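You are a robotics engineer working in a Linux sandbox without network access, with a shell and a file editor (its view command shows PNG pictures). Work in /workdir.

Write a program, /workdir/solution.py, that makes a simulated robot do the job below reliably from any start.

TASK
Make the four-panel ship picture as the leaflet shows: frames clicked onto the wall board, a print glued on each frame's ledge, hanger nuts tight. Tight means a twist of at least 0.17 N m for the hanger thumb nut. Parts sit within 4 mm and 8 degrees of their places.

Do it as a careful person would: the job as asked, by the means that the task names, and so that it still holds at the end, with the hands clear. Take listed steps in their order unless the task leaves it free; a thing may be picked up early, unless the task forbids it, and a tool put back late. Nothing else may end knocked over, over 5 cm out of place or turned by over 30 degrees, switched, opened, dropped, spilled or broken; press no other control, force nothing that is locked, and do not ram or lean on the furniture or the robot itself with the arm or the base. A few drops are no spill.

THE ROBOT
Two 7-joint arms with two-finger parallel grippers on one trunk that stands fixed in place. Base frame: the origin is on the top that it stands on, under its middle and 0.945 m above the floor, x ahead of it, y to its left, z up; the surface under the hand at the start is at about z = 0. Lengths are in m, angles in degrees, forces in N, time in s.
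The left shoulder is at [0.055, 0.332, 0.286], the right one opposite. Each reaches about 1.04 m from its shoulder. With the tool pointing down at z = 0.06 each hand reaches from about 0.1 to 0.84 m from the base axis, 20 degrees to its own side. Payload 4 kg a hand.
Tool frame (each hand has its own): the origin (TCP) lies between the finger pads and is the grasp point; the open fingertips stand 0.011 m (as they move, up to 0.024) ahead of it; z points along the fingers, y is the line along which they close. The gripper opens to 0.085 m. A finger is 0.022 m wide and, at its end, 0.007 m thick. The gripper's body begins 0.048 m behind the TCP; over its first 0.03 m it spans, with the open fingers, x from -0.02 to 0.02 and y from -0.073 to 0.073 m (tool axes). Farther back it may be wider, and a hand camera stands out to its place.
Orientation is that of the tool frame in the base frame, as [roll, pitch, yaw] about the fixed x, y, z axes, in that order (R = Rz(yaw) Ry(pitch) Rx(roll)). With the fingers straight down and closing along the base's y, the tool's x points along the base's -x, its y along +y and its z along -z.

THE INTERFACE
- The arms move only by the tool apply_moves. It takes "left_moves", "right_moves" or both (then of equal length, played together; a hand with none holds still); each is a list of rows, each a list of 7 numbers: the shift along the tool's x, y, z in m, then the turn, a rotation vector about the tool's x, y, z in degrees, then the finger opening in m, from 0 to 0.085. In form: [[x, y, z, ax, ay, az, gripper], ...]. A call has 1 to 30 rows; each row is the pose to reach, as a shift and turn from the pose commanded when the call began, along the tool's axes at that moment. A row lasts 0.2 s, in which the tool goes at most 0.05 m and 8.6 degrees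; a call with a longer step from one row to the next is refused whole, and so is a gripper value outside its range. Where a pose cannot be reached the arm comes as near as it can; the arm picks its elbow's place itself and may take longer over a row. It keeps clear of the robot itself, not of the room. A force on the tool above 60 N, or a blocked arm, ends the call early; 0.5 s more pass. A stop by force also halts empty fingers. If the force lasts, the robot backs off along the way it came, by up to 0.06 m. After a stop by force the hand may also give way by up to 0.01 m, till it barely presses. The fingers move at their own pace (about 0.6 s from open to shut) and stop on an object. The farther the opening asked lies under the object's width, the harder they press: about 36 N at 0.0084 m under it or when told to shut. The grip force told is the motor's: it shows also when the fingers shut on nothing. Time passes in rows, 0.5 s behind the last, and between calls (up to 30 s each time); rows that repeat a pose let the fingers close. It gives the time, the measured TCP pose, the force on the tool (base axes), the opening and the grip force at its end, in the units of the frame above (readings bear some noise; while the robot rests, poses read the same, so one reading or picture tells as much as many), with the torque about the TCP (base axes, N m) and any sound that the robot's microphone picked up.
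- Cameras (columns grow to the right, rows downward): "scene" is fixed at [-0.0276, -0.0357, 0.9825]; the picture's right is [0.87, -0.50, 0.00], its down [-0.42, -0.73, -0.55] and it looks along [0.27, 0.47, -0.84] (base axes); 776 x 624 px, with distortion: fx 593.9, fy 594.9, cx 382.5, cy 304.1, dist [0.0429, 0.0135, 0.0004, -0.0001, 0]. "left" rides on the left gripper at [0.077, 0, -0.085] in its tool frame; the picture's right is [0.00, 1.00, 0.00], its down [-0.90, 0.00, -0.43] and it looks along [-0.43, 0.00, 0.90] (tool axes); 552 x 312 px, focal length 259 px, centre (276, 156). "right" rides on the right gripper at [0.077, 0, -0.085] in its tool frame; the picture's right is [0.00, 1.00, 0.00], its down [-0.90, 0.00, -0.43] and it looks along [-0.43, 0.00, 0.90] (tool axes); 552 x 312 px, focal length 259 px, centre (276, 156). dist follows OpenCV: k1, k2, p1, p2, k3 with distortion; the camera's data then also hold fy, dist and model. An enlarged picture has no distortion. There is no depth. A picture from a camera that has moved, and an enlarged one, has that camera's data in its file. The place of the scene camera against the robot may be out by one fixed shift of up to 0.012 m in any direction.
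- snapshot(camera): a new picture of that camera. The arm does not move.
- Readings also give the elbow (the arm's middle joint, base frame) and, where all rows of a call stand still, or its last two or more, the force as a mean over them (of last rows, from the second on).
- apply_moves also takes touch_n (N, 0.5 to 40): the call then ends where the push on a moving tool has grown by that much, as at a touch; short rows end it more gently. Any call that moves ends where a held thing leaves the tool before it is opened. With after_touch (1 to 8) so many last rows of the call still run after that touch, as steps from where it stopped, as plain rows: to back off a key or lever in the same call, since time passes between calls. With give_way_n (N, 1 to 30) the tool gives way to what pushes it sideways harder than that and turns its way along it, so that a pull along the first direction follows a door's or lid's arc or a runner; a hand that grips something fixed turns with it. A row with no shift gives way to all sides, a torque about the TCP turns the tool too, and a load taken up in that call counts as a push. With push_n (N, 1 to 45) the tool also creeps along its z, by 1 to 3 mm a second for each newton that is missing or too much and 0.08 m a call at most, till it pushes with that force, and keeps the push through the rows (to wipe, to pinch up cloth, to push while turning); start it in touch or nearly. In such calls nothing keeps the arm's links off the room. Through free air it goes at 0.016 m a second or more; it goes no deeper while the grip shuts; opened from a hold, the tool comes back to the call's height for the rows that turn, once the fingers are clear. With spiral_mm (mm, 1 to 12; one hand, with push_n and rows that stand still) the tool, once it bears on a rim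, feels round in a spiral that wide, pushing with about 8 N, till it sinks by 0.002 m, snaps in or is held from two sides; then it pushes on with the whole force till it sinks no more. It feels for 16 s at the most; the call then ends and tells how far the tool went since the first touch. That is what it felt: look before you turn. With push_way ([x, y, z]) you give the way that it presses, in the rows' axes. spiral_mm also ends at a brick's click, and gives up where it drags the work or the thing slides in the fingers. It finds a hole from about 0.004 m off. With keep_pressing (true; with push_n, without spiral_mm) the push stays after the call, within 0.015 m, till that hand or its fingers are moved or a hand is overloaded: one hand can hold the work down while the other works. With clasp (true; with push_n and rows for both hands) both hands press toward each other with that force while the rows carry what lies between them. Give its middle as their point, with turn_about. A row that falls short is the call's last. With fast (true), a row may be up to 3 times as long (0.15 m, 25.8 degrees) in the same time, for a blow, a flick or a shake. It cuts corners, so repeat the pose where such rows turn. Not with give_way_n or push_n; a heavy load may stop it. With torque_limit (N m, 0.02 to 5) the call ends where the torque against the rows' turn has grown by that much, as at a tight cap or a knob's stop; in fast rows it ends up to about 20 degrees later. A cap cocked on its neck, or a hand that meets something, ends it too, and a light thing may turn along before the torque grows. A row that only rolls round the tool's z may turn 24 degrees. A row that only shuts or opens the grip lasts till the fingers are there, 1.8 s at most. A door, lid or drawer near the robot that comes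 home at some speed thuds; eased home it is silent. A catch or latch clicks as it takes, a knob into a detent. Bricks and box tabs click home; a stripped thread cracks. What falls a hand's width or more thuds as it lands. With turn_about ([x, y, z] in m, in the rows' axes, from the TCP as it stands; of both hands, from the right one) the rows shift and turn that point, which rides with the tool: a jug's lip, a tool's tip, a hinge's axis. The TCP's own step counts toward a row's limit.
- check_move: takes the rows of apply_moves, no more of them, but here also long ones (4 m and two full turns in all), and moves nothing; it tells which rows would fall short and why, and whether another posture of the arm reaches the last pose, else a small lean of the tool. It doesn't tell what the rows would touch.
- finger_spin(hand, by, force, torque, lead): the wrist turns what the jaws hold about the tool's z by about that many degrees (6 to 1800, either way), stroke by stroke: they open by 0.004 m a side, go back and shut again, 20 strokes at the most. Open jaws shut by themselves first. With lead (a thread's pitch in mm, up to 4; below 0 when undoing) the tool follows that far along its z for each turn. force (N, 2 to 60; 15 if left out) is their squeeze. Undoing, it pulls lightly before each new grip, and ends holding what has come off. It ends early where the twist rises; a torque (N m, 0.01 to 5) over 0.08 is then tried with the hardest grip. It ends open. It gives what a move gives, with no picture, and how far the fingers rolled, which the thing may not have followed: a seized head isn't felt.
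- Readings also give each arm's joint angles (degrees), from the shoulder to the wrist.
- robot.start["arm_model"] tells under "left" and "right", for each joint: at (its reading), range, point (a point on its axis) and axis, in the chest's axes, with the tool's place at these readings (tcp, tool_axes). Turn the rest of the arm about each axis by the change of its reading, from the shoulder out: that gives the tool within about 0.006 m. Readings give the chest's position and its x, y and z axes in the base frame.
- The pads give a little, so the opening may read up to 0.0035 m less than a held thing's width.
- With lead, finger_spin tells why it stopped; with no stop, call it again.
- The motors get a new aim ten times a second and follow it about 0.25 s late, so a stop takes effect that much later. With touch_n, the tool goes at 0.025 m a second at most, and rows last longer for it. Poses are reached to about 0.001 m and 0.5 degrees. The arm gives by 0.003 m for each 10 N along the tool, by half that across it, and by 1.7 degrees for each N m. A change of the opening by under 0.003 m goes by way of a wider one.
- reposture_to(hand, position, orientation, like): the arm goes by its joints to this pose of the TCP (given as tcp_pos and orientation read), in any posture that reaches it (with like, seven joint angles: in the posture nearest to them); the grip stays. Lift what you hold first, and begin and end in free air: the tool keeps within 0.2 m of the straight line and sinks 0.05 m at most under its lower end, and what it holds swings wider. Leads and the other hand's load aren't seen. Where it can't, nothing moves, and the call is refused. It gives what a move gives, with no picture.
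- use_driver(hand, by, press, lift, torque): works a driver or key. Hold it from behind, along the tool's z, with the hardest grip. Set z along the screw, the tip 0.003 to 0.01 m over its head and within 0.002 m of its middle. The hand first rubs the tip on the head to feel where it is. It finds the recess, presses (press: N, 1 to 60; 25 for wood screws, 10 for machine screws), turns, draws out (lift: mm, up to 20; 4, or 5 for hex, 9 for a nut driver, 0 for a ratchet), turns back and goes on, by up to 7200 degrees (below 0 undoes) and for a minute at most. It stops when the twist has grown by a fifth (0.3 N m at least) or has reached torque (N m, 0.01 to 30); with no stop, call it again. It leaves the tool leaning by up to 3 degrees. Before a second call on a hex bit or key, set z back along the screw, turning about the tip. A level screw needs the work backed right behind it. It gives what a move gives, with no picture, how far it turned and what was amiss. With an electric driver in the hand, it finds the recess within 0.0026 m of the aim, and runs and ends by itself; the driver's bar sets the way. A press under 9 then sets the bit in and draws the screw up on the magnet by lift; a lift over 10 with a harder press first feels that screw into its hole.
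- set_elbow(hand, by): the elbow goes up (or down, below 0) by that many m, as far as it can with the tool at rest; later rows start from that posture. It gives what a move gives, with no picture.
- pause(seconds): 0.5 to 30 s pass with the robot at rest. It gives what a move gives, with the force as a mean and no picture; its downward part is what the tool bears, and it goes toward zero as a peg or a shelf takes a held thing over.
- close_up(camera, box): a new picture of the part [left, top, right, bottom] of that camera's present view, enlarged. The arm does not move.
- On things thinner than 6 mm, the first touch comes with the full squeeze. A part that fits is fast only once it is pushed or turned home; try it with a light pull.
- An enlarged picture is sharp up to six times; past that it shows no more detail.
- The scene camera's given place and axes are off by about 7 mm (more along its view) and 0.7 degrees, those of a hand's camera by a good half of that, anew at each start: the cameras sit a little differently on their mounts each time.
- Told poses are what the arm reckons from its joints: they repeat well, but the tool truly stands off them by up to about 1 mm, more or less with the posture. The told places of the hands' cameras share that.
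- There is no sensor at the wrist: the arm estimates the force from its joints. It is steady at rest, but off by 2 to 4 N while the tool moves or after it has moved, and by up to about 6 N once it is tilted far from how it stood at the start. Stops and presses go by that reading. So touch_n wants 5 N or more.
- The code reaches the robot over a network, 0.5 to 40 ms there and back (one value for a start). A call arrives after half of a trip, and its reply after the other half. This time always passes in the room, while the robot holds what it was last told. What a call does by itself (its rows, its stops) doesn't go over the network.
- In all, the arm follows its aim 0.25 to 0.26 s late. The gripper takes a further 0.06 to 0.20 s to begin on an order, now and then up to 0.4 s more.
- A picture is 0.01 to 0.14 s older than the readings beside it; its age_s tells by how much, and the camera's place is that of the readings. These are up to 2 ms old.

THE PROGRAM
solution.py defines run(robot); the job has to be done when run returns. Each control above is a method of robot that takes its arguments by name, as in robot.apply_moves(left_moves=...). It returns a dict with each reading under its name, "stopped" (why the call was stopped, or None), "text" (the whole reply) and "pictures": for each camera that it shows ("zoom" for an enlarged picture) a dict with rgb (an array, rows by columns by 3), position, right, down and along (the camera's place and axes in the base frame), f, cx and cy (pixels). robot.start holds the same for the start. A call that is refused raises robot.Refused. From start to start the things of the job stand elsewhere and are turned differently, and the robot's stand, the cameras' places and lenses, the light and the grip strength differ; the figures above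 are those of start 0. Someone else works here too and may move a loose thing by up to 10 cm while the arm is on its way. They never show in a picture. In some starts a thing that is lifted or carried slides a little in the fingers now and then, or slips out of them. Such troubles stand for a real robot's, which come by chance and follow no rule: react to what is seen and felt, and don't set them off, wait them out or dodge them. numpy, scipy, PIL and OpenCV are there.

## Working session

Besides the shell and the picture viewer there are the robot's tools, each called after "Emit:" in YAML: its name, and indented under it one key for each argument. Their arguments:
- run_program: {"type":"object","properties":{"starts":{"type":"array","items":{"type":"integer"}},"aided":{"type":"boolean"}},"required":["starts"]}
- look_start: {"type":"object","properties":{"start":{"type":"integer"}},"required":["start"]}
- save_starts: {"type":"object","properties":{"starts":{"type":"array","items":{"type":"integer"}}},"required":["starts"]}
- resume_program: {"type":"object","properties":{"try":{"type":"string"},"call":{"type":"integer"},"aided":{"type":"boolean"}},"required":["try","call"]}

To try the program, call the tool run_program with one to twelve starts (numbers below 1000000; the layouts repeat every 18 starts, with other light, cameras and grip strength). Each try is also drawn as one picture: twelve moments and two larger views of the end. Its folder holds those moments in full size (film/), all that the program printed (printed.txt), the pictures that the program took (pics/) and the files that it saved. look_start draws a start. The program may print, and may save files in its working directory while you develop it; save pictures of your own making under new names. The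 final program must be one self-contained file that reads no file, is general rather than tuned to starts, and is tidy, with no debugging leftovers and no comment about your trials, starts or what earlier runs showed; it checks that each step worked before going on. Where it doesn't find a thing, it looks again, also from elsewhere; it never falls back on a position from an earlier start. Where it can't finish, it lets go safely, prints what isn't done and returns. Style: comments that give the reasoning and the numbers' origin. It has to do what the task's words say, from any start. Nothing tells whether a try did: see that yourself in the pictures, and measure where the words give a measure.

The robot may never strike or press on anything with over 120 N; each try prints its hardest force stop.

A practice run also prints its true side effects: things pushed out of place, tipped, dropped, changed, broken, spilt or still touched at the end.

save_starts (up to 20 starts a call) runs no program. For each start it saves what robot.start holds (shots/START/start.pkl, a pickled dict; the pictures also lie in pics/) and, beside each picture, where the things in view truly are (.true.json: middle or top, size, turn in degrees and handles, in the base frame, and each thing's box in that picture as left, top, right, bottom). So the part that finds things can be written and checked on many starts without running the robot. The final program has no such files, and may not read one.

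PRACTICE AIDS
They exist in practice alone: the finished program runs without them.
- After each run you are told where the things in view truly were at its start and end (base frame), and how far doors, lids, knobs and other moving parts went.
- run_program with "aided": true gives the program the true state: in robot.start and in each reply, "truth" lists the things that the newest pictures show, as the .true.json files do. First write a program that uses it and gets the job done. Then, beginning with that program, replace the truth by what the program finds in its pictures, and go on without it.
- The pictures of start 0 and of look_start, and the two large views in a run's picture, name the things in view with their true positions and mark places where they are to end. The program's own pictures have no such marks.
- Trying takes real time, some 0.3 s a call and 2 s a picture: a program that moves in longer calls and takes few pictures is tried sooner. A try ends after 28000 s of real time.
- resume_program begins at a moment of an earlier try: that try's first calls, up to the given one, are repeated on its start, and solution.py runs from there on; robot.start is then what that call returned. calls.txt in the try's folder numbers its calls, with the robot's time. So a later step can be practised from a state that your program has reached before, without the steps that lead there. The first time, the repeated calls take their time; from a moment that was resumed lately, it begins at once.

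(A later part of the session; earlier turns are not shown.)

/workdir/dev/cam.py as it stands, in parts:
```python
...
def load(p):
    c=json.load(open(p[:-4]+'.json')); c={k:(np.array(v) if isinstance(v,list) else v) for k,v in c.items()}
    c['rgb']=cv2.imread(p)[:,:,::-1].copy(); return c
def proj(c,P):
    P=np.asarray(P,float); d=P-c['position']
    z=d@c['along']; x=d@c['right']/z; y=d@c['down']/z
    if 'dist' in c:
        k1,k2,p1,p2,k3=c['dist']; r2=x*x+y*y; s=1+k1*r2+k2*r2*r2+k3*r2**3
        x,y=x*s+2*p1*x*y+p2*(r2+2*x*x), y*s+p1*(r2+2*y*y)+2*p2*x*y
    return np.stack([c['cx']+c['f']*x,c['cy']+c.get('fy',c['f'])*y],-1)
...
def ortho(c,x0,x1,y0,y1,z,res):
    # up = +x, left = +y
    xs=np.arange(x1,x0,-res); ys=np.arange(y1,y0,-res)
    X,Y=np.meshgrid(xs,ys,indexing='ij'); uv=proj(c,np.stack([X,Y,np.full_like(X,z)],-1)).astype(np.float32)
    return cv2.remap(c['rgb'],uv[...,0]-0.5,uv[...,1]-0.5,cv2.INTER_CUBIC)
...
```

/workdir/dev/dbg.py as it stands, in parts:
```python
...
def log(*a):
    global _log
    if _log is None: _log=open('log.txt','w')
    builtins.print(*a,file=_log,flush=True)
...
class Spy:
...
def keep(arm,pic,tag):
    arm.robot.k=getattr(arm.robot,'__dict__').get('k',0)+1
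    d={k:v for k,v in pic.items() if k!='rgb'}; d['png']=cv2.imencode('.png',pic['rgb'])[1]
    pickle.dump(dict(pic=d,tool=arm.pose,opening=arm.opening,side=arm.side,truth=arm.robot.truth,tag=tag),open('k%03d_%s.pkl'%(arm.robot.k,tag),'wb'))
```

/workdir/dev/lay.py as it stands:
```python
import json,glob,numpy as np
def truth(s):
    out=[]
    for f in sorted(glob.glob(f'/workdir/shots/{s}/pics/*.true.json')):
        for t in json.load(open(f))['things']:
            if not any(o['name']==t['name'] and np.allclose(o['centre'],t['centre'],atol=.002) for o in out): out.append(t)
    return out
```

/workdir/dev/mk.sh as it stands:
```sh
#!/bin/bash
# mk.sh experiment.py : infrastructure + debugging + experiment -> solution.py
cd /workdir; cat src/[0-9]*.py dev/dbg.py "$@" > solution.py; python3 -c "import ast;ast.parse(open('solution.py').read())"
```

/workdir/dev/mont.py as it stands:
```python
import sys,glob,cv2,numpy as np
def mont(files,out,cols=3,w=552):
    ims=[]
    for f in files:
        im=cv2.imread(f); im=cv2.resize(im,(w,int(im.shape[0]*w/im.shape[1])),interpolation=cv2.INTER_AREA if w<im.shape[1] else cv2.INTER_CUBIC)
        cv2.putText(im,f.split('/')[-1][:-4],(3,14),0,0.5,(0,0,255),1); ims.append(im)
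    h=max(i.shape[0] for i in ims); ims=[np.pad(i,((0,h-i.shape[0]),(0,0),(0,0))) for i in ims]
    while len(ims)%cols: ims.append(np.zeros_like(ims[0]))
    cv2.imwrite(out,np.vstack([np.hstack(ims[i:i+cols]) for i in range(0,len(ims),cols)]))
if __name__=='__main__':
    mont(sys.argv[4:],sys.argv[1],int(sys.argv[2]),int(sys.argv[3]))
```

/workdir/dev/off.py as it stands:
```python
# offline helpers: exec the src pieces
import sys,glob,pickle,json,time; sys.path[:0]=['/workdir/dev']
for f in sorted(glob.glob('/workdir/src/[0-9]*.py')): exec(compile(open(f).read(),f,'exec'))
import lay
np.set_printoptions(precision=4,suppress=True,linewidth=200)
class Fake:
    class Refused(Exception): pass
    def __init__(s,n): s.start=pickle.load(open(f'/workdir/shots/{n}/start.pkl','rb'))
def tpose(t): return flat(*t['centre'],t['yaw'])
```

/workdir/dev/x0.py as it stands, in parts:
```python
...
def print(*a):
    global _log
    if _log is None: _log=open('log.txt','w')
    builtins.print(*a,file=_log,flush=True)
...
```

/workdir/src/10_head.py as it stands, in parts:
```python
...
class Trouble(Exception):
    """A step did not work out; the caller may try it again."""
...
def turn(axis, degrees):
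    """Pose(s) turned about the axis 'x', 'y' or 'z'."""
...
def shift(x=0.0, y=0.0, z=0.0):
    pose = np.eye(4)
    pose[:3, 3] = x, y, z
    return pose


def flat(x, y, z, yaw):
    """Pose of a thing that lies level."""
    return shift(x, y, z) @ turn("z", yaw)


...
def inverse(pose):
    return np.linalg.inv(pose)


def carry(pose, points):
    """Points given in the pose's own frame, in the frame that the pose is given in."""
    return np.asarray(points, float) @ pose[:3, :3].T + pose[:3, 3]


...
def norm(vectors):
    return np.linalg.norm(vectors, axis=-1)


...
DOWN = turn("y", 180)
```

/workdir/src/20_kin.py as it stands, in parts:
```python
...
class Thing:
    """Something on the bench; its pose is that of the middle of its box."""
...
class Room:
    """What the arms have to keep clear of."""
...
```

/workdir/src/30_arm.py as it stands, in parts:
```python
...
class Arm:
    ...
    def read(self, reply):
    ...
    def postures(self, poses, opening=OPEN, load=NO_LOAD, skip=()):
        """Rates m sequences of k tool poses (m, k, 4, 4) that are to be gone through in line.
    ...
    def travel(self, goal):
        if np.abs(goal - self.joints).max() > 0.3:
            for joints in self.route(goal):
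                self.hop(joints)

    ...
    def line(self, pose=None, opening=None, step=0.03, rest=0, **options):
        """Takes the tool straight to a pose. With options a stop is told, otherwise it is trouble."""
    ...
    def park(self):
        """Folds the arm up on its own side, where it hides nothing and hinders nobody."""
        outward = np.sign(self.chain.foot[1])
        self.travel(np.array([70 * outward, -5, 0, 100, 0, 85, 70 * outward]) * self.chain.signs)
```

View /workdir/v/m.png

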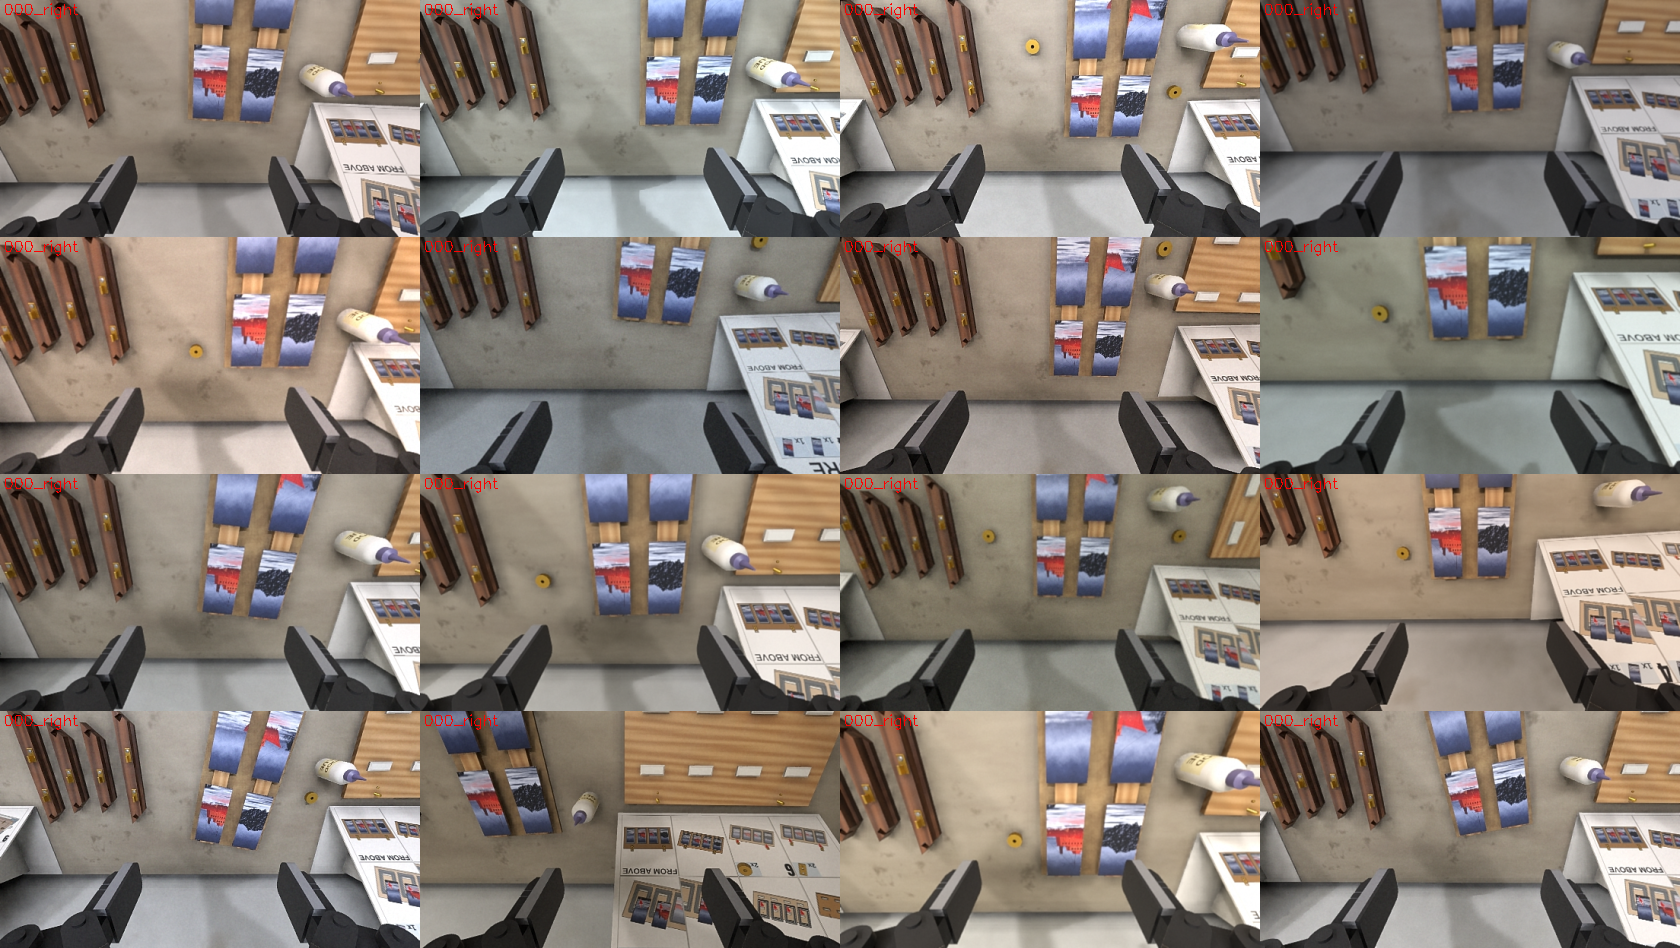

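```bash
cd /workdir; cat > dev/e6.py <<'E'
SIGHT=shift(.077,0,-.085)@turn('y',-15.5)
def lookat(a,p,ds,azs,ts,pen):
    P=[];X=[];K=[]
    for i,d in enumerate(ds):
        for j,az in enumerate(azs):
            for t in ts:
                P.append([shift(*p)@turn('z',az)@turn('y',t)@shift(z=d)@DOWN@inverse(SIGHT)]); X.append(5*i+pen*j+abs(t-ts[0])*.4); K.append(az)
    c,q=a.postures(P); c=c+X; i=c.argmin()
    if not np.isfinite(c[i]): raise Trouble('no posture')
    a.travel(q[i]); a.line(rest=1); return K[i]
def zoom(a,pic,c,r,tag):
    d=np.array(c)-pic['position']; z=d@pic['along']; u=pic['cx']+pic['f']*(d@pic['right'])/z; v=pic['cy']+pic['f']*(d@pic['down'])/z
    h=pic['f']*r/z; w=h*552/312
    keep(a,a.robot.close_up(camera=a.side,box=[int(max(u-w,0)),int(max(v-h,0)),int(min(u+w,552)),int(min(v+h,312))])['pictures']['zoom'],tag)
def run(robot):
  try:
    robot=Spy(robot); room=Room(); L,R=[Arm(robot,h,room) for h in('left','right')]
    T=[]
    def add():
        for t in robot.truth:
            if 'size' in t and not any(o['name']==t['name'] and norm(np.array(o['centre'])-t['centre'])<.01 for o in T): T.append(t)
    add(); L.park()
    for a,ys in((R,(-.55,-.25)),(L,(.05,.35,.65,.95))):
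        if a is L: R.park()
        for y in ys:
            lookat(a,(.27,y,0),(.5,.42),(-90,90) if a is L else (90,-90),(0,15,-15),3)
            keep(a,robot.snapshot(camera=a.side)['pictures'][a.side],'survey'); add()
    pickle.dump(T,open('truth.pkl','wb'))
    B=[t for t in T if 'board' in t['name']][0]; lf=[t for t in T if 'leaflet' in t['name']]
    room.leaflet=flat(lf[0]['centre'][0]-.0965,lf[0]['centre'][1],0,lf[0]['yaw']+90) if lf else None
    room.things=[Thing('b',tpose(t),t['size']) for t in T if 'glue' in t['name']]
    want=[t for t in T if any(k in t['name'] for k in('wall hanger','nut','glue','bow','wave','rock','stern'))]+[t for t in T if 'box frame' in t['name']][:2]
    for t in [B]+sorted(want,key=lambda t:-t['centre'][1]):
        a=L; az=None
        if t['centre'][1]<-.3: a=R; L.park()
        for k in range(4 if t is B else 1 if 'print' in t['name'] else 2):
            try:
                azs=range(0,360,45) if az is None else [az+s for s in(120,-120,90,-90,60,-60)]
                az=lookat(a,t['centre'],((.38,.25)[k%2],.32) if t is B else(.22,.28,.35),azs,(-15,0,15,-30) if k%2==0 else (0,15,-15,-30),0)
            except Trouble as e: log(e,t['name']); continue
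            tag=t['name'].split()[0 if 'print' in t['name'] else -1]
            pic=robot.snapshot(camera=a.side)['pictures'][a.side]; keep(a,pic,tag)
            if t is not B: zoom(a,pic,t['centre'],max(t['size'])*.6+.008,tag+'Z')
  except Exception as e: import traceback; log(traceback.format_exc())
E
dev/mk.sh dev/e6.py
```

```text
(no output)
```

Emit:
run_program:
  starts: [29]
  aided: true

```text
start 29: the program ran to its end; ended at 175 s after 120 calls; force stops 0; side effects: none; picture: runs/024_start29/film.png
truly, at the start (base frame, m): wall board middle [0.222, 0.515, 0.015], turned 1.0 degrees; rock print middle [0.429, 0.165, 0.021], turned -91.0 degrees; bow print middle [0.265, 0.168, 0.021], turned -91.0 degrees; stern print middle [0.427, 0.075, 0.021], turned -91.0 degrees; wave print middle [0.263, 0.078, 0.021], turned -91.0 degrees; brass wall hanger middle [0.224, 0.731, 0.008], turned -77.0 degrees; brass wall hanger middle [0.182, 0.673, 0.002], turned 114.0 degrees; small box frame middle [0.241, 0.814, 0.011], turned 77.0 degrees; small box frame middle [0.242, 0.98, 0.011], turned 103.0 degrees; small box frame middle [0.452, 0.819, 0.011], turned -97.0 degrees; small box frame middle [0.486, 0.982, 0.011], turned 40.0 degrees; hanger thumb nut middle [0.362, 0.34, 0.007], turned -137.0 degrees; hanger thumb nut middle [0.361, -0.053, 0.007], turned -164.0 degrees; print rest middle [0.346, 0.122, 0.009], turned -91.0 degrees; fourth turn button middle [0.336, -0.137, 0.026], turned to 0.0 degrees (shut 0.0, open 110.0); fifth turn button middle [0.415, -0.137, 0.026], turned to 0.0 degrees (shut 0.0, open 110.0)
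truly, at the end (base frame, m): wall board middle [0.222, 0.515, 0.015], turned 1.0 degrees; rock print middle [0.429, 0.165, 0.021], turned -91.0 degrees; bow print middle [0.265, 0.168, 0.021], turned -91.0 degrees; stern print middle [0.427, 0.075, 0.021], turned -91.0 degrees; wave print middle [0.263, 0.078, 0.021], turned -91.0 degrees; brass wall hanger middle [0.224, 0.731, 0.008], turned -77.0 degrees; brass wall hanger middle [0.182, 0.673, 0.002], turned 114.0 degrees; small box frame middle [0.241, 0.814, 0.011], turned 77.0 degrees; small box frame middle [0.242, 0.98, 0.011], turned 103.0 degrees; small box frame middle [0.452, 0.819, 0.011], turned -97.0 degrees; small box frame middle [0.486, 0.982, 0.011], turned 40.0 degrees; hanger thumb nut middle [0.362, 0.34, 0.007], turned -137.0 degrees; hanger thumb nut middle [0.361, -0.053, 0.007], turned -164.0 degrees; second turn button middle [0.415, -0.323, 0.026], turned to 0.0 degrees (shut 0.0, open 110.0); first turn button middle [0.336, -0.323, 0.026], turned to 0.0 degrees (shut 0.0, open 110.0); long walnut moulding middle [0.365, -0.325, 0.011], turned 0.0 degrees
truly, parts that move: fourth turn button turns from 0 (shut) to 110 (open) degrees: 0 at the start, 0 to 0 on the way, 0 at the end; fifth turn button turns from 0 (shut) to 110 (open) degrees: 0 at the start, 0 to 0 on the way, 0 at the end; second turn button turns from 0 (shut) to 110 (open) degrees: 0 at the start, 0 to 0 on the way, 0 at the end; sixth turn button turns from 0 (shut) to 110 (open) degrees: 0 at the start, 0 to 0 on the way, 0 at the end; third turn button turns from 0 (shut) to 110 (open) degrees: 0 at the start, 0 to 0 on the way, 0 at the end; first turn button turns from 0 (shut) to 110 (open) degrees: 0 at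 the start, 0 to 0 on the way, 0 at the end
```

```bash
cd /workdir; grep -v "^  #" runs/024_start29/log.txt | head; ls runs/024_start29/*.pkl | wc -l; python3 dev/mont.py v/m.png 4 460 $(ls runs/024_start29/pics/*zoom.png)
```

```text
51
```

View /workdir/v/m.png

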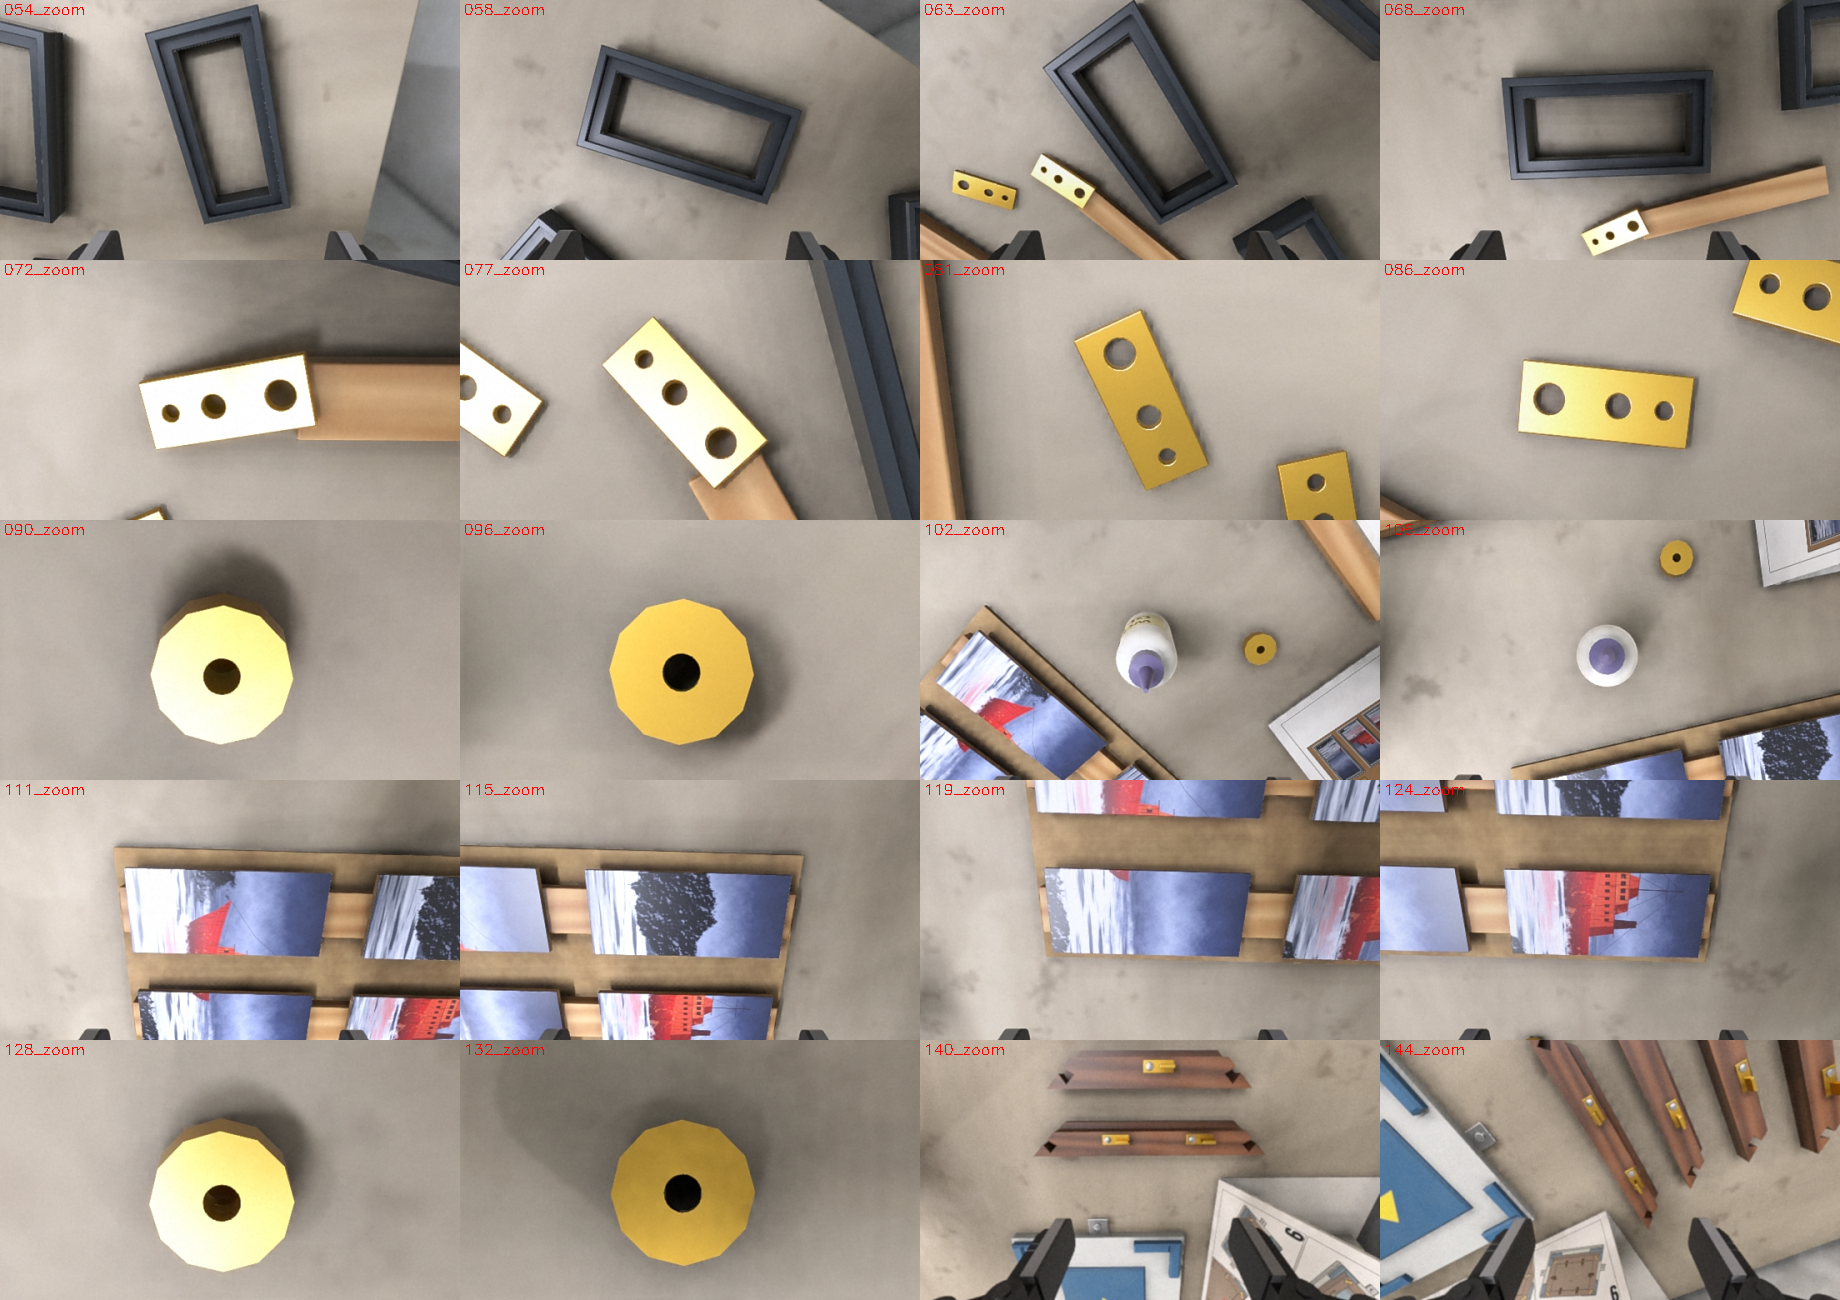

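```bash
cd /workdir; sed -i "s/'wall hanger','nut'/'wall hanger','thumb nut'/" dev/e6.py; dev/mk.sh dev/e6.py
```

```text
(no output)
```

Emit:
run_program:
  starts: [24,30,32,19,26]
  aided: true

```text
start 24: the program ran to its end; ended at 169 s after 110 calls; force stops 0; side effects: none; picture: runs/025_start24/film.png
truly, at the start (base frame, m): wall board middle [0.18, 0.545, 0.015], turned -180.0 degrees; rock print middle [0.34, 0.162, 0.021], turned -95.0 degrees; bow print middle [0.176, 0.176, 0.021], turned -95.0 degrees; stern print middle [0.332, 0.072, 0.021], turned -95.0 degrees; wave print middle [0.169, 0.086, 0.021], turned -95.0 degrees; brass wall hanger middle [0.176, 0.692, 0.012], turned 99.0 degrees; brass wall hanger middle [0.238, 0.786, 0.002], turned -102.0 degrees; small box frame middle [0.097, 0.794, 0.011], turned -92.0 degrees; small box frame middle [0.182, 0.967, 0.011], turned -173.0 degrees; small box frame middle [0.438, 0.826, 0.011], turned -84.0 degrees; small box frame middle [0.326, 0.986, 0.011], turned 154.0 degrees; hanger thumb nut middle [0.209, 0.382, 0.007], turned 50.0 degrees; hanger thumb nut middle [0.259, 0.295, 0.007], turned -168.0 degrees; fifth turn button middle [0.365, -0.137, 0.026], turned to 0.0 degrees (shut 0.0, open 110.0); print rest middle [0.254, 0.124, 0.009], turned -95.0 degrees; fourth turn button middle [0.286, -0.137, 0.026], turned to 0.0 degrees (shut 0.0, open 110.0)
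truly, at the end (base frame, m): wall board middle [0.18, 0.545, 0.015], turned -180.0 degrees; rock print middle [0.34, 0.162, 0.021], turned -95.0 degrees; bow print middle [0.176, 0.176, 0.021], turned -95.0 degrees; stern print middle [0.332, 0.072, 0.021], turned -95.0 degrees; wave print middle [0.169, 0.086, 0.021], turned -95.0 degrees; brass wall hanger middle [0.176, 0.692, 0.012], turned 99.0 degrees; brass wall hanger middle [0.238, 0.786, 0.002], turned -102.0 degrees; small box frame middle [0.097, 0.794, 0.011], turned -92.0 degrees; small box frame middle [0.182, 0.967, 0.011], turned -173.0 degrees; small box frame middle [0.438, 0.826, 0.011], turned -84.0 degrees; small box frame middle [0.326, 0.986, 0.011], turned 154.0 degrees; hanger thumb nut middle [0.209, 0.382, 0.007], turned 50.0 degrees; hanger thumb nut middle [0.259, 0.295, 0.007], turned -168.0 degrees; print rest middle [0.254, 0.124, 0.009], turned -95.0 degrees; small glue bottle middle [0.336, 0.289, 0.063], turned -71.0 degrees; fifth turn button middle [0.365, -0.137, 0.026], turned to 0.0 degrees (shut 0.0, open 110.0)
truly, parts that move: fifth turn button turns from 0 (shut) to 110 (open) degrees: 0 at the start, 0 to 0 on the way, 0 at the end; fourth turn button turns from 0 (shut) to 110 (open) degrees: 0 at the start, 0 to 0 on the way, 0 at the end; sixth turn button turns from 0 (shut) to 110 (open) degrees: 0 at the start, 0 to 0 on the way, 0 at the end; third turn button turns from 0 (shut) to 110 (open) degrees: 0 at the start, 0 to 0 on the way, 0 at the end; first turn button turns from 0 (shut) to 110 (open) degrees: 0 at the start, 0 to 0 on the way, 0 at the end; second turn button turns from 0 (shut) to 110 (open) degrees: 0 at the start, 0 to 0 on the way, 0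 at the end

start 30: the program ran to its end; ended at 195 s after 120 calls; force stops 0; side effects: none; picture: runs/025_start30/film.png
truly, at the start (base frame, m): wall board middle [0.213, -0.089, 0.015], turned -85.0 degrees; rock print middle [0.453, -0.419, 0.021], turned -90.0 degrees; bow print middle [0.289, -0.42, 0.021], turned -90.0 degrees; stern print middle [0.453, -0.509, 0.021], turned -90.0 degrees; wave print middle [0.289, -0.51, 0.021], turned -90.0 degrees; brass wall hanger middle [0.289, 0.282, 0.002], turned 90.0 degrees; brass wall hanger middle [0.336, 0.135, 0.012], turned -92.0 degrees; small box frame middle [0.123, 0.172, 0.011], turned -99.0 degrees; small box frame middle [0.207, 0.36, 0.011], turned -80.0 degrees; small box frame middle [0.43, 0.215, 0.011], turned -83.0 degrees; small box frame middle [0.492, 0.357, 0.011], turned -1.0 degrees; hanger thumb nut middle [0.472, -0.599, 0.007], turned 156.0 degrees; ship picture leaflet middle [0.533, -0.113, 0.133], turned -87.0 degrees; small glue bottle middle [0.368, -0.218, 0.063], turned -82.0 degrees; print rest middle [0.371, -0.464, 0.009], turned -90.0 degrees; hanger rest middle [0.293, 0.137, 0.005], turned -2.0 degrees
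truly, at the end (base frame, m): wall board middle [0.213, -0.089, 0.015], turned -85.0 degrees; rock print middle [0.453, -0.419, 0.021], turned -90.0 degrees; bow print middle [0.289, -0.42, 0.021], turned -90.0 degrees; stern print middle [0.453, -0.509, 0.021], turned -90.0 degrees; wave print middle [0.289, -0.51, 0.021], turned -90.0 degrees; brass wall hanger middle [0.289, 0.282, 0.002], turned 90.0 degrees; brass wall hanger middle [0.336, 0.135, 0.012], turned -92.0 degrees; small box frame middle [0.123, 0.172, 0.011], turned -99.0 degrees; small box frame middle [0.207, 0.36, 0.011], turned -80.0 degrees; small box frame middle [0.43, 0.215, 0.011], turned -83.0 degrees; small box frame middle [0.492, 0.357, 0.011], turned -1.0 degrees; hanger thumb nut middle [0.052, -0.252, 0.007], turned -155.0 degrees; hanger thumb nut middle [0.472, -0.599, 0.007], turned 156.0 degrees; fifth turn button middle [0.414, -0.737, 0.026], turned to 0.0 degrees (shut 0.0, open 110.0); long walnut moulding middle [0.365, -0.739, 0.011], turned 0.0 degrees; fourth turn button middle [0.335, -0.737, 0.026], turned to 0.0 degrees (shut 0.0, open 110.0)
truly, parts that move: fourth turn button turns from 0 (shut) to 110 (open) degrees: 0 at the start, 0 to 0 on the way, 0 at the end; fifth turn button turns from 0 (shut) to 110 (open) degrees: 0 at the start, 0 to 0 on the way, 0 at the end

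start 32: the program ran to its end; ended at 174 s after 113 calls; force stops 0; side effects: none; picture: runs/025_start32/film.png
truly, at the start (base frame, m): wall board middle [0.324, 0.198, 0.015], turned -91.0 degrees; rock print middle [0.416, -0.173, 0.021], turned -86.0 degrees; bow print middle [0.252, -0.184, 0.021], turned -86.0 degrees; stern print middle [0.422, -0.262, 0.021], turned -86.0 degrees; wave print middle [0.258, -0.274, 0.021], turned -86.0 degrees; brass wall hanger middle [0.151, 0.414, 0.002], turned -6.0 degrees; brass wall hanger middle [0.318, 0.441, 0.012], turned -91.0 degrees; small box frame middle [0.28, 0.517, 0.011], turned -88.0 degrees; small box frame middle [0.224, 0.682, 0.011], turned -52.0 degrees; small box frame middle [0.472, 0.537, 0.011], turned -90.0 degrees; small box frame middle [0.414, 0.703, 0.011], turned -21.0 degrees; hanger thumb nut middle [0.203, -0.034, 0.007], turned 120.0 degrees; hanger thumb nut middle [0.093, 0.1, 0.007], turned -35.0 degrees; small glue bottle middle [0.418, -0.06, 0.063], turned -85.0 degrees; ship picture leaflet middle [0.541, 0.207, 0.133], turned -90.0 degrees; hanger rest middle [0.275, 0.442, 0.005], turned -1.0 degrees
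truly, at the end (base frame, m): wall board middle [0.324, 0.198, 0.015], turned -91.0 degrees; rock print middle [0.416, -0.173, 0.021], turned -86.0 degrees; bow print middle [0.252, -0.184, 0.021], turned -86.0 degrees; stern print middle [0.422, -0.262, 0.021], turned -86.0 degrees; wave print middle [0.258, -0.274, 0.021], turned -86.0 degrees; brass wall hanger middle [0.151, 0.414, 0.002], turned -6.0 degrees; brass wall hanger middle [0.318, 0.441, 0.012], turned -91.0 degrees; small box frame middle [0.28, 0.517, 0.011], turned -88.0 degrees; small box frame middle [0.224, 0.682, 0.011], turned -52.0 degrees; small box frame middle [0.472, 0.537, 0.011], turned -90.0 degrees; small box frame middle [0.414, 0.703, 0.011], turned -21.0 degrees; hanger thumb nut middle [0.203, -0.034, 0.007], turned 120.0 degrees; print rest middle [0.337, -0.223, 0.009], turned -86.0 degrees; fourth turn button middle [0.336, -0.437, 0.026], turned to 0.0 degrees (shut 0.0, open 110.0); long walnut moulding middle [0.365, -0.439, 0.011], turned 0.0 degrees; small glue bottle middle [0.418, -0.06, 0.063], turned -85.0 degrees
truly, parts that move: fifth turn button turns from 0 (shut) to 110 (open) degrees: 0 at the start, 0 to 0 on the way, 0 at the end; fourth turn button turns from 0 (shut) to 110 (open) degrees: 0 at the start, 0 to 0 on the way, 0 at the end; third turn button turns from 0 (shut) to 110 (open) degrees: 0 at the start, 0 to 0 on the way, 0 at the end; sixth turn button turns from 0 (shut) to 110 (open) degrees: 0 at the start, 0 to 0 on the way, 0 at the end; first turn button turns from 0 (shut) to 110 (open) degrees: 0 at the start, 0 to 0 on the way, 0 at the end

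start 19: the program ran to its end; ended at 175 s after 113 calls; force stops 0; side effects: none; picture: runs/025_start19/film.png
truly, at the start (base frame, m): wall board middle [0.309, 0.459, 0.015], turned -89.0 degrees; rock print middle [0.395, 0.125, 0.021], turned -93.0 degrees; bow print middle [0.231, 0.133, 0.021], turned -93.0 degrees; stern print middle [0.39, 0.035, 0.021], turned -93.0 degrees; wave print middle [0.226, 0.044, 0.021], turned -93.0 degrees; brass wall hanger middle [0.069, 0.732, 0.002], turned 105.0 degrees; brass wall hanger middle [0.347, 0.691, 0.012], turned 125.0 degrees; small box frame middle [0.28, 0.767, 0.011], turned -88.0 degrees; small box frame middle [0.182, 0.932, 0.011], turned -27.0 degrees; small box frame middle [0.494, 0.778, 0.011], turned -88.0 degrees; small box frame middle [0.497, 0.914, 0.011], turned -100.0 degrees; hanger thumb nut middle [0.239, 0.216, 0.007], turned -174.0 degrees; hanger thumb nut middle [0.136, 0.243, 0.007], turned -21.0 degrees; print rest middle [0.31, 0.084, 0.009], turned -93.0 degrees; small glue bottle middle [0.375, 0.217, 0.063], turned -88.0 degrees; fifth turn button middle [0.415, -0.187, 0.026], turned to 0.0 degrees (shut 0.0, open 110.0)
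truly, at the end (base frame, m): wall board middle [0.309, 0.459, 0.015], turned -89.0 degrees; rock print middle [0.395, 0.125, 0.021], turned -93.0 degrees; bow print middle [0.231, 0.133, 0.021], turned -93.0 degrees; stern print middle [0.39, 0.035, 0.021], turned -93.0 degrees; wave print middle [0.226, 0.044, 0.021], turned -93.0 degrees; brass wall hanger middle [0.069, 0.732, 0.002], turned 105.0 degrees; brass wall hanger middle [0.347, 0.691, 0.012], turned 125.0 degrees; small box frame middle [0.28, 0.767, 0.011], turned -88.0 degrees; small box frame middle [0.182, 0.932, 0.011], turned -27.0 degrees; small box frame middle [0.494, 0.778, 0.011], turned -88.0 degrees; hanger thumb nut middle [0.239, 0.216, 0.007], turned -174.0 degrees; hanger thumb nut middle [0.136, 0.243, 0.007], turned -21.0 degrees; print rest middle [0.31, 0.084, 0.009], turned -93.0 degrees; small glue bottle middle [0.375, 0.217, 0.063], turned -88.0 degrees; long walnut moulding middle [0.365, -0.189, 0.011], turned 0.0 degrees; ship picture leaflet middle [0.534, 0.44, 0.133], turned -93.0 degrees
truly, parts that move: fifth turn button turns from 0 (shut) to 110 (open) degrees: 0 at the start, 0 to 0 on the way, 0 at the end; sixth turn button turns from 0 (shut) to 110 (open) degrees: 0 at the start, 0 to 0 on the way, 0 at the end; third turn button turns from 0 (shut) to 110 (open) degrees: 0 at the start, 0 to 0 on the way, 0 at the end; first turn button turns from 0 (shut) to 110 (open) degrees: 0 at the start, 0 to 0 on the way, 0 at the end; fourth turn button turns from 0 (shut) to 110 (open) degrees: 0 at the start, 0 to 0 on the way, 0 at the end; second turn button turns from 0 (shut) to 110 (open) degrees: 0 at the start, 0 to 0 on the way, 0 at the end

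start 26: the program ran to its end; ended at 166 s after 109 calls; force stops 0; side effects: none; picture: runs/025_start26/film.png
truly, at the start (base frame, m): wall board middle [0.268, 0.45, 0.015], turned -90.0 degrees; rock print middle [0.422, 0.139, 0.021], turned -89.0 degrees; bow print middle [0.258, 0.136, 0.021], turned -89.0 degrees; stern print middle [0.424, 0.049, 0.021], turned -89.0 degrees; wave print middle [0.26, 0.046, 0.021], turned -89.0 degrees; brass wall hanger middle [0.033, 0.64, 0.002], turned -179.0 degrees; brass wall hanger middle [0.374, 0.693, 0.002], turned 67.0 degrees; small box frame middle [0.235, 0.757, 0.011], turned -97.0 degrees; small box frame middle [0.17, 0.955, 0.011], turned -136.0 degrees; small box frame middle [0.42, 0.769, 0.011], turned -90.0 degrees; small box frame middle [0.368, 0.891, 0.011], turned 65.0 degrees; hanger thumb nut middle [0.453, -0.064, 0.007], turned 114.0 degrees; hanger rest middle [0.27, 0.682, 0.005], turned 0.0 degrees; print rest middle [0.341, 0.093, 0.009], turned -89.0 degrees; small glue bottle middle [0.317, 0.219, 0.063], turned -93.0 degrees; fifth turn button middle [0.365, -0.187, 0.026], turned to 0.0 degrees (shut 0.0, open 110.0)
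truly, at the end (base frame, m): wall board middle [0.268, 0.45, 0.015], turned -90.0 degrees; rock print middle [0.422, 0.139, 0.021], turned -89.0 degrees; bow print middle [0.258, 0.136, 0.021], turned -89.0 degrees; stern print middle [0.424, 0.049, 0.021], turned -89.0 degrees; wave print middle [0.26, 0.046, 0.021], turned -89.0 degrees; brass wall hanger middle [0.033, 0.64, 0.002], turned -179.0 degrees; small box frame middle [0.235, 0.757, 0.011], turned -97.0 degrees; small box frame middle [0.17, 0.955, 0.011], turned -136.0 degrees; small box frame middle [0.42, 0.769, 0.011], turned -90.0 degrees; small box frame middle [0.368, 0.891, 0.011], turned 65.0 degrees; hanger thumb nut middle [0.453, -0.064, 0.007], turned 114.0 degrees; fifth turn button middle [0.365, -0.187, 0.026], turned to 0.0 degrees (shut 0.0, open 110.0); long walnut moulding middle [0.315, -0.189, 0.011], turned 0.0 degrees; short walnut moulding middle [0.315, -0.251, 0.011], turned 0.0 degrees; print rest middle [0.341, 0.093, 0.009], turned -89.0 degrees; sixth turn button middle [0.325, -0.311, 0.026], turned to 0.0 degrees (shut 0.0, open 110.0)
truly, parts that move: fifth turn button turns from 0 (shut) to 110 (open) degrees: 0 at the start, 0 to 0 on the way, 0 at the end; fourth turn button turns from 0 (shut) to 110 (open) degrees: 0 at the start, 0 to 0 on the way, 0 at the end; sixth turn button turns from 0 (shut) to 110 (open) degrees: 0 at the start, 0 to 0 on the way, 0 at the end; third turn button turns from 0 (shut) to 110 (open) degrees: 0 at the start, 0 to 0 on the way, 0 at the end; second turn button turns from 0 (shut) to 110 (open) degrees: 0 at the start, 0 to 0 on the way, 0 at the end; first turn button turns from 0 (shut) to 110 (open) degrees: 0 at the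 start, 0 to 0 on the way, 0 at the end
```

```bash
cd /workdir; for d in runs/025*; do echo $d $(ls $d/*.pkl | wc -l); grep -v "^  #" $d/log.txt | head -5; done
```

```text
runs/025_start19 47
runs/025_start24 47
runs/025_start26 47
runs/025_start30 47
runs/025_start32 47
```

```bash
cd /workdir
cat > dev/data.py <<'E'
exec(open('/workdir/dev/off.py').read())
def loadk(f):
    d=pickle.load(open(f,'rb')); d['pic']['rgb']=cv2.imdecode(d['pic'].pop('png'),1); return d
def ks(run,tag='*'): return [loadk(f) for f in sorted(glob.glob(f'/workdir/runs/{run}/k???_{tag}.pkl'))]
RUNS=['024_start29']+['025_start%d'%s for s in(19,24,26,30,32)]
def show(ims,out='/workdir/v/m.png',cols=3,w=None):
    ims=[np.dstack([i]*3) if i.ndim==2 else i for i in ims]; ims=[np.clip(i,0,255).astype(np.uint8) for i in ims]
    if w: ims=[cv2.resize(i,(w,int(i.shape[0]*w/i.shape[1])),interpolation=cv2.INTER_AREA if w<i.shape[1] else cv2.INTER_CUBIC) for i in ims]
    h=max(i.shape[0] for i in ims); W=max(i.shape[1] for i in ims); ims=[np.pad(i,((0,h-i.shape[0]),(0,W-i.shape[1]),(0,0))) for i in ims]
    while len(ims)%cols: ims.append(np.zeros_like(ims[0]))
    cv2.imwrite(out,np.vstack([np.hstack(ims[i:i+cols]) for i in range(0,len(ims),cols)])[:,:,::-1])
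E
python3 - <<'E'
exec(open('/workdir/dev/data.py').read())
a=ks('025_start30','survey'); b=ks('025_start24','survey'); c=ks('025_start26','board')
show([k['pic']['rgb'] for k in a[:4]+b[2:5]+c[:2]],cols=3,w=600)
E
ls runs/01[2-9]*/pics | head -0; grep -l "handover" runs/*/log.txt
```

```text
runs/013_start0/log.txt
```

View /workdir/v/m.png

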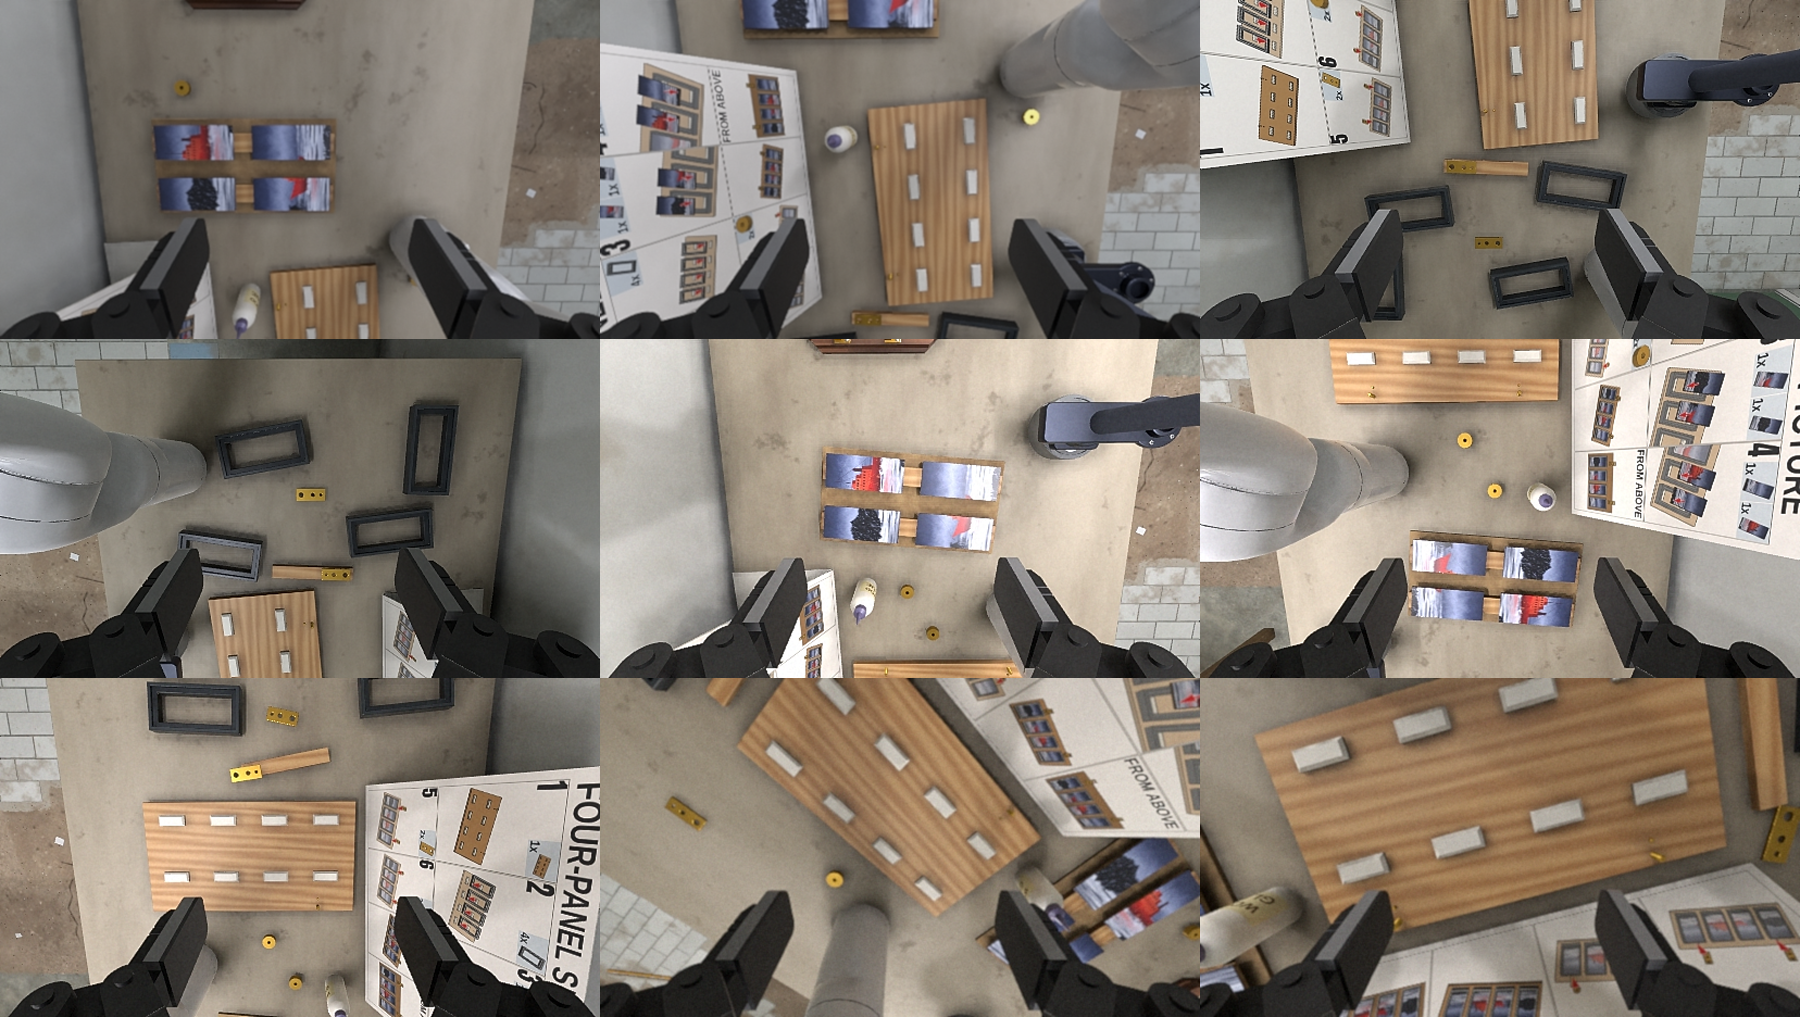

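```bash
cd /workdir; python3 - <<'E'
exec(open('/workdir/dev/data.py').read())
import cam
from collections import defaultdict
S=defaultdict(list)
for r in RUNS:
    T=pickle.load(open(f'runs/{r}/truth.pkl','rb')); K=[k for k in ks(r) if not k['tag'].endswith('Z')]
    tint={}
    for side in('left','right'):
        v=[np.median(cam.ortho(k['pic'],.12,.45,k['pic']['position'][1]-.12,k['pic']['position'][1]+.12,0,.004).reshape(-1,3),0) for k in K if k['side']==side and k['tag']=='survey']
        print(r,side,[np.int32(x).tolist() for x in v]); v=np.array(v); tint[side]=np.median(v/v.mean(1)[:,None],0)
    for k in K:
        for t in T:
            pts={'wall board':[[0,-.018,-.001],[.09,.06,-.001]],'hanger thumb nut':[[.008,0,.007],[-.008,0,.007],[0,.008,.007],[0,-.008,.007]],'small glue bottle':[[0,0,.04]],'small box frame':[[.03,0,.008],[-.03,0,.008]],'wave print':[[0,.04,.002]],'bow print':[[0,-.05,.002]],'rock print':[[0,-.005,.002]],'stern print':[[-.012,0,.002]],'brass wall hanger':[[0,.006,.002]],'print rest':[[0,0,-.005]]}.get(t['name'])
            if pts is None: continue
            uv=cam.proj(k['pic'],carry(tpose(t),pts))
            if (uv<5).any() or (uv[:,0]>545).any() or (uv[:,1]>200).any(): continue
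            c=np.array([k['pic']['rgb'][int(v),int(u)] for u,v in uv])/tint[k['side']]
            S[t['name']].append(np.median(c,0))
for n,v in S.items():
    v=np.array(v); s=v.mean(1); f=np.c_[s,(v[:,0]-v[:,1])/s,(v[:,1]-v[:,2])/s]
    print(n,len(v),'lum,r-g,g-b',[np.percentile(f[:,i],[5,25,50,75,95]).round(2).tolist() for i in range(3)])
E
ls runs/013_start0/pics | tr '\n' ' '
```

```text
024_start29 left [[175, 164, 157], [159, 147, 133], [146, 131, 112], [131, 123, 113]]
024_start29 right [[135, 125, 132], [124, 110, 98]]
025_start19 left [[164, 156, 151], [153, 131, 100], [145, 123, 97], [115, 110, 97]]
025_start19 right [[166, 155, 143], [115, 104, 91]]
025_start24 left [[193, 178, 163], [168, 151, 132], [160, 135, 112], [129, 119, 106]]
025_start24 right [[131, 129, 137], [108, 103, 95]]
025_start26 left [[160, 146, 134], [156, 122, 91], [129, 104, 79], [110, 101, 88]]
025_start26 right [[153, 138, 132], [108, 96, 84]]
025_start30 left [[129, 118, 97], [109, 103, 91], [46, 44, 39], [89, 91, 86]]
025_start30 right [[121, 115, 106], [133, 116, 100]]
025_start32 left [[168, 152, 138], [126, 117, 103], [86, 85, 84], [49, 49, 49]]
025_start32 right [[127, 120, 118], [106, 101, 106]]
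rock print 28 lum,r-g,g-b [[32.06, 42.99, 50.48, 62.38, 85.31], [-0.17, -0.14, -0.11, -0.1, -0.07], [-0.4, -0.38, -0.34, -0.3, -0.24]]
bow print 29 lum,r-g,g-b [[150.33, 172.07, 181.0, 224.74, 257.41], [-0.14, -0.12, -0.11, -0.09, -0.08], [-0.33, -0.29, -0.28, -0.22, -0.13]]
stern print 28 lum,r-g,g-b [[71.27, 84.17, 99.33, 114.93, 141.08], [0.72, 0.85, 0.88, 0.92, 0.97], [-0.04, -0.01, -0.01, 0.01, 0.03]]
wave print 23 lum,r-g,g-b [[79.42, 94.73, 110.19, 143.07, 162.07], [-0.19, -0.18, -0.15, -0.14, -0.11], [-0.61, -0.6, -0.52, -0.44, -0.36]]
hanger thumb nut 62 lum,r-g,g-b [[86.78, 108.77, 131.26, 164.16, 209.15], [-0.07, 0.07, 0.12, 0.15, 0.21], [0.29, 0.48, 0.56, 0.6, 0.63]]
print rest 36 lum,r-g,g-b [[78.85, 90.02, 97.9, 119.08, 136.66], [0.06, 0.08, 0.11, 0.13, 0.16], [0.11, 0.14, 0.16, 0.17, 0.19]]
small glue bottle 24 lum,r-g,g-b [[59.72, 73.85, 86.85, 109.22, 122.25], [-0.05, -0.02, 0.01, 0.02, 0.06], [-0.51, -0.46, -0.43, -0.37, -0.29]]
wall board 31 lum,r-g,g-b [[111.99, 122.52, 136.51, 152.17, 170.94], [0.09, 0.11, 0.14, 0.17, 0.2], [0.12, 0.14, 0.15, 0.17, 0.19]]
brass wall hanger 75 lum,r-g,g-b [[68.08, 85.36, 102.98, 126.31, 215.55], [-0.05, 0.12, 0.18, 0.2, 0.23], [0.38, 0.61, 0.64, 0.66, 0.7]]
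small box frame 64 lum,r-g,g-b [[29.99, 38.01, 44.56, 51.06, 73.83], [-0.22, -0.18, -0.16, -0.13, -0.08], [-0.31, -0.27, -0.23, -0.2, -0.15]]
000_left.json 000_left.png 000_right.json 000_right.png 000_scene.json 000_scene.png 014_left.json 014_left.png 015_scene.json 015_scene.png 018_scene.json 018_scene.png 021_left.json 021_left.png 027_left.json 027_left.png 043_left.json 043_left.png 045_left.json 045_left.png 
```

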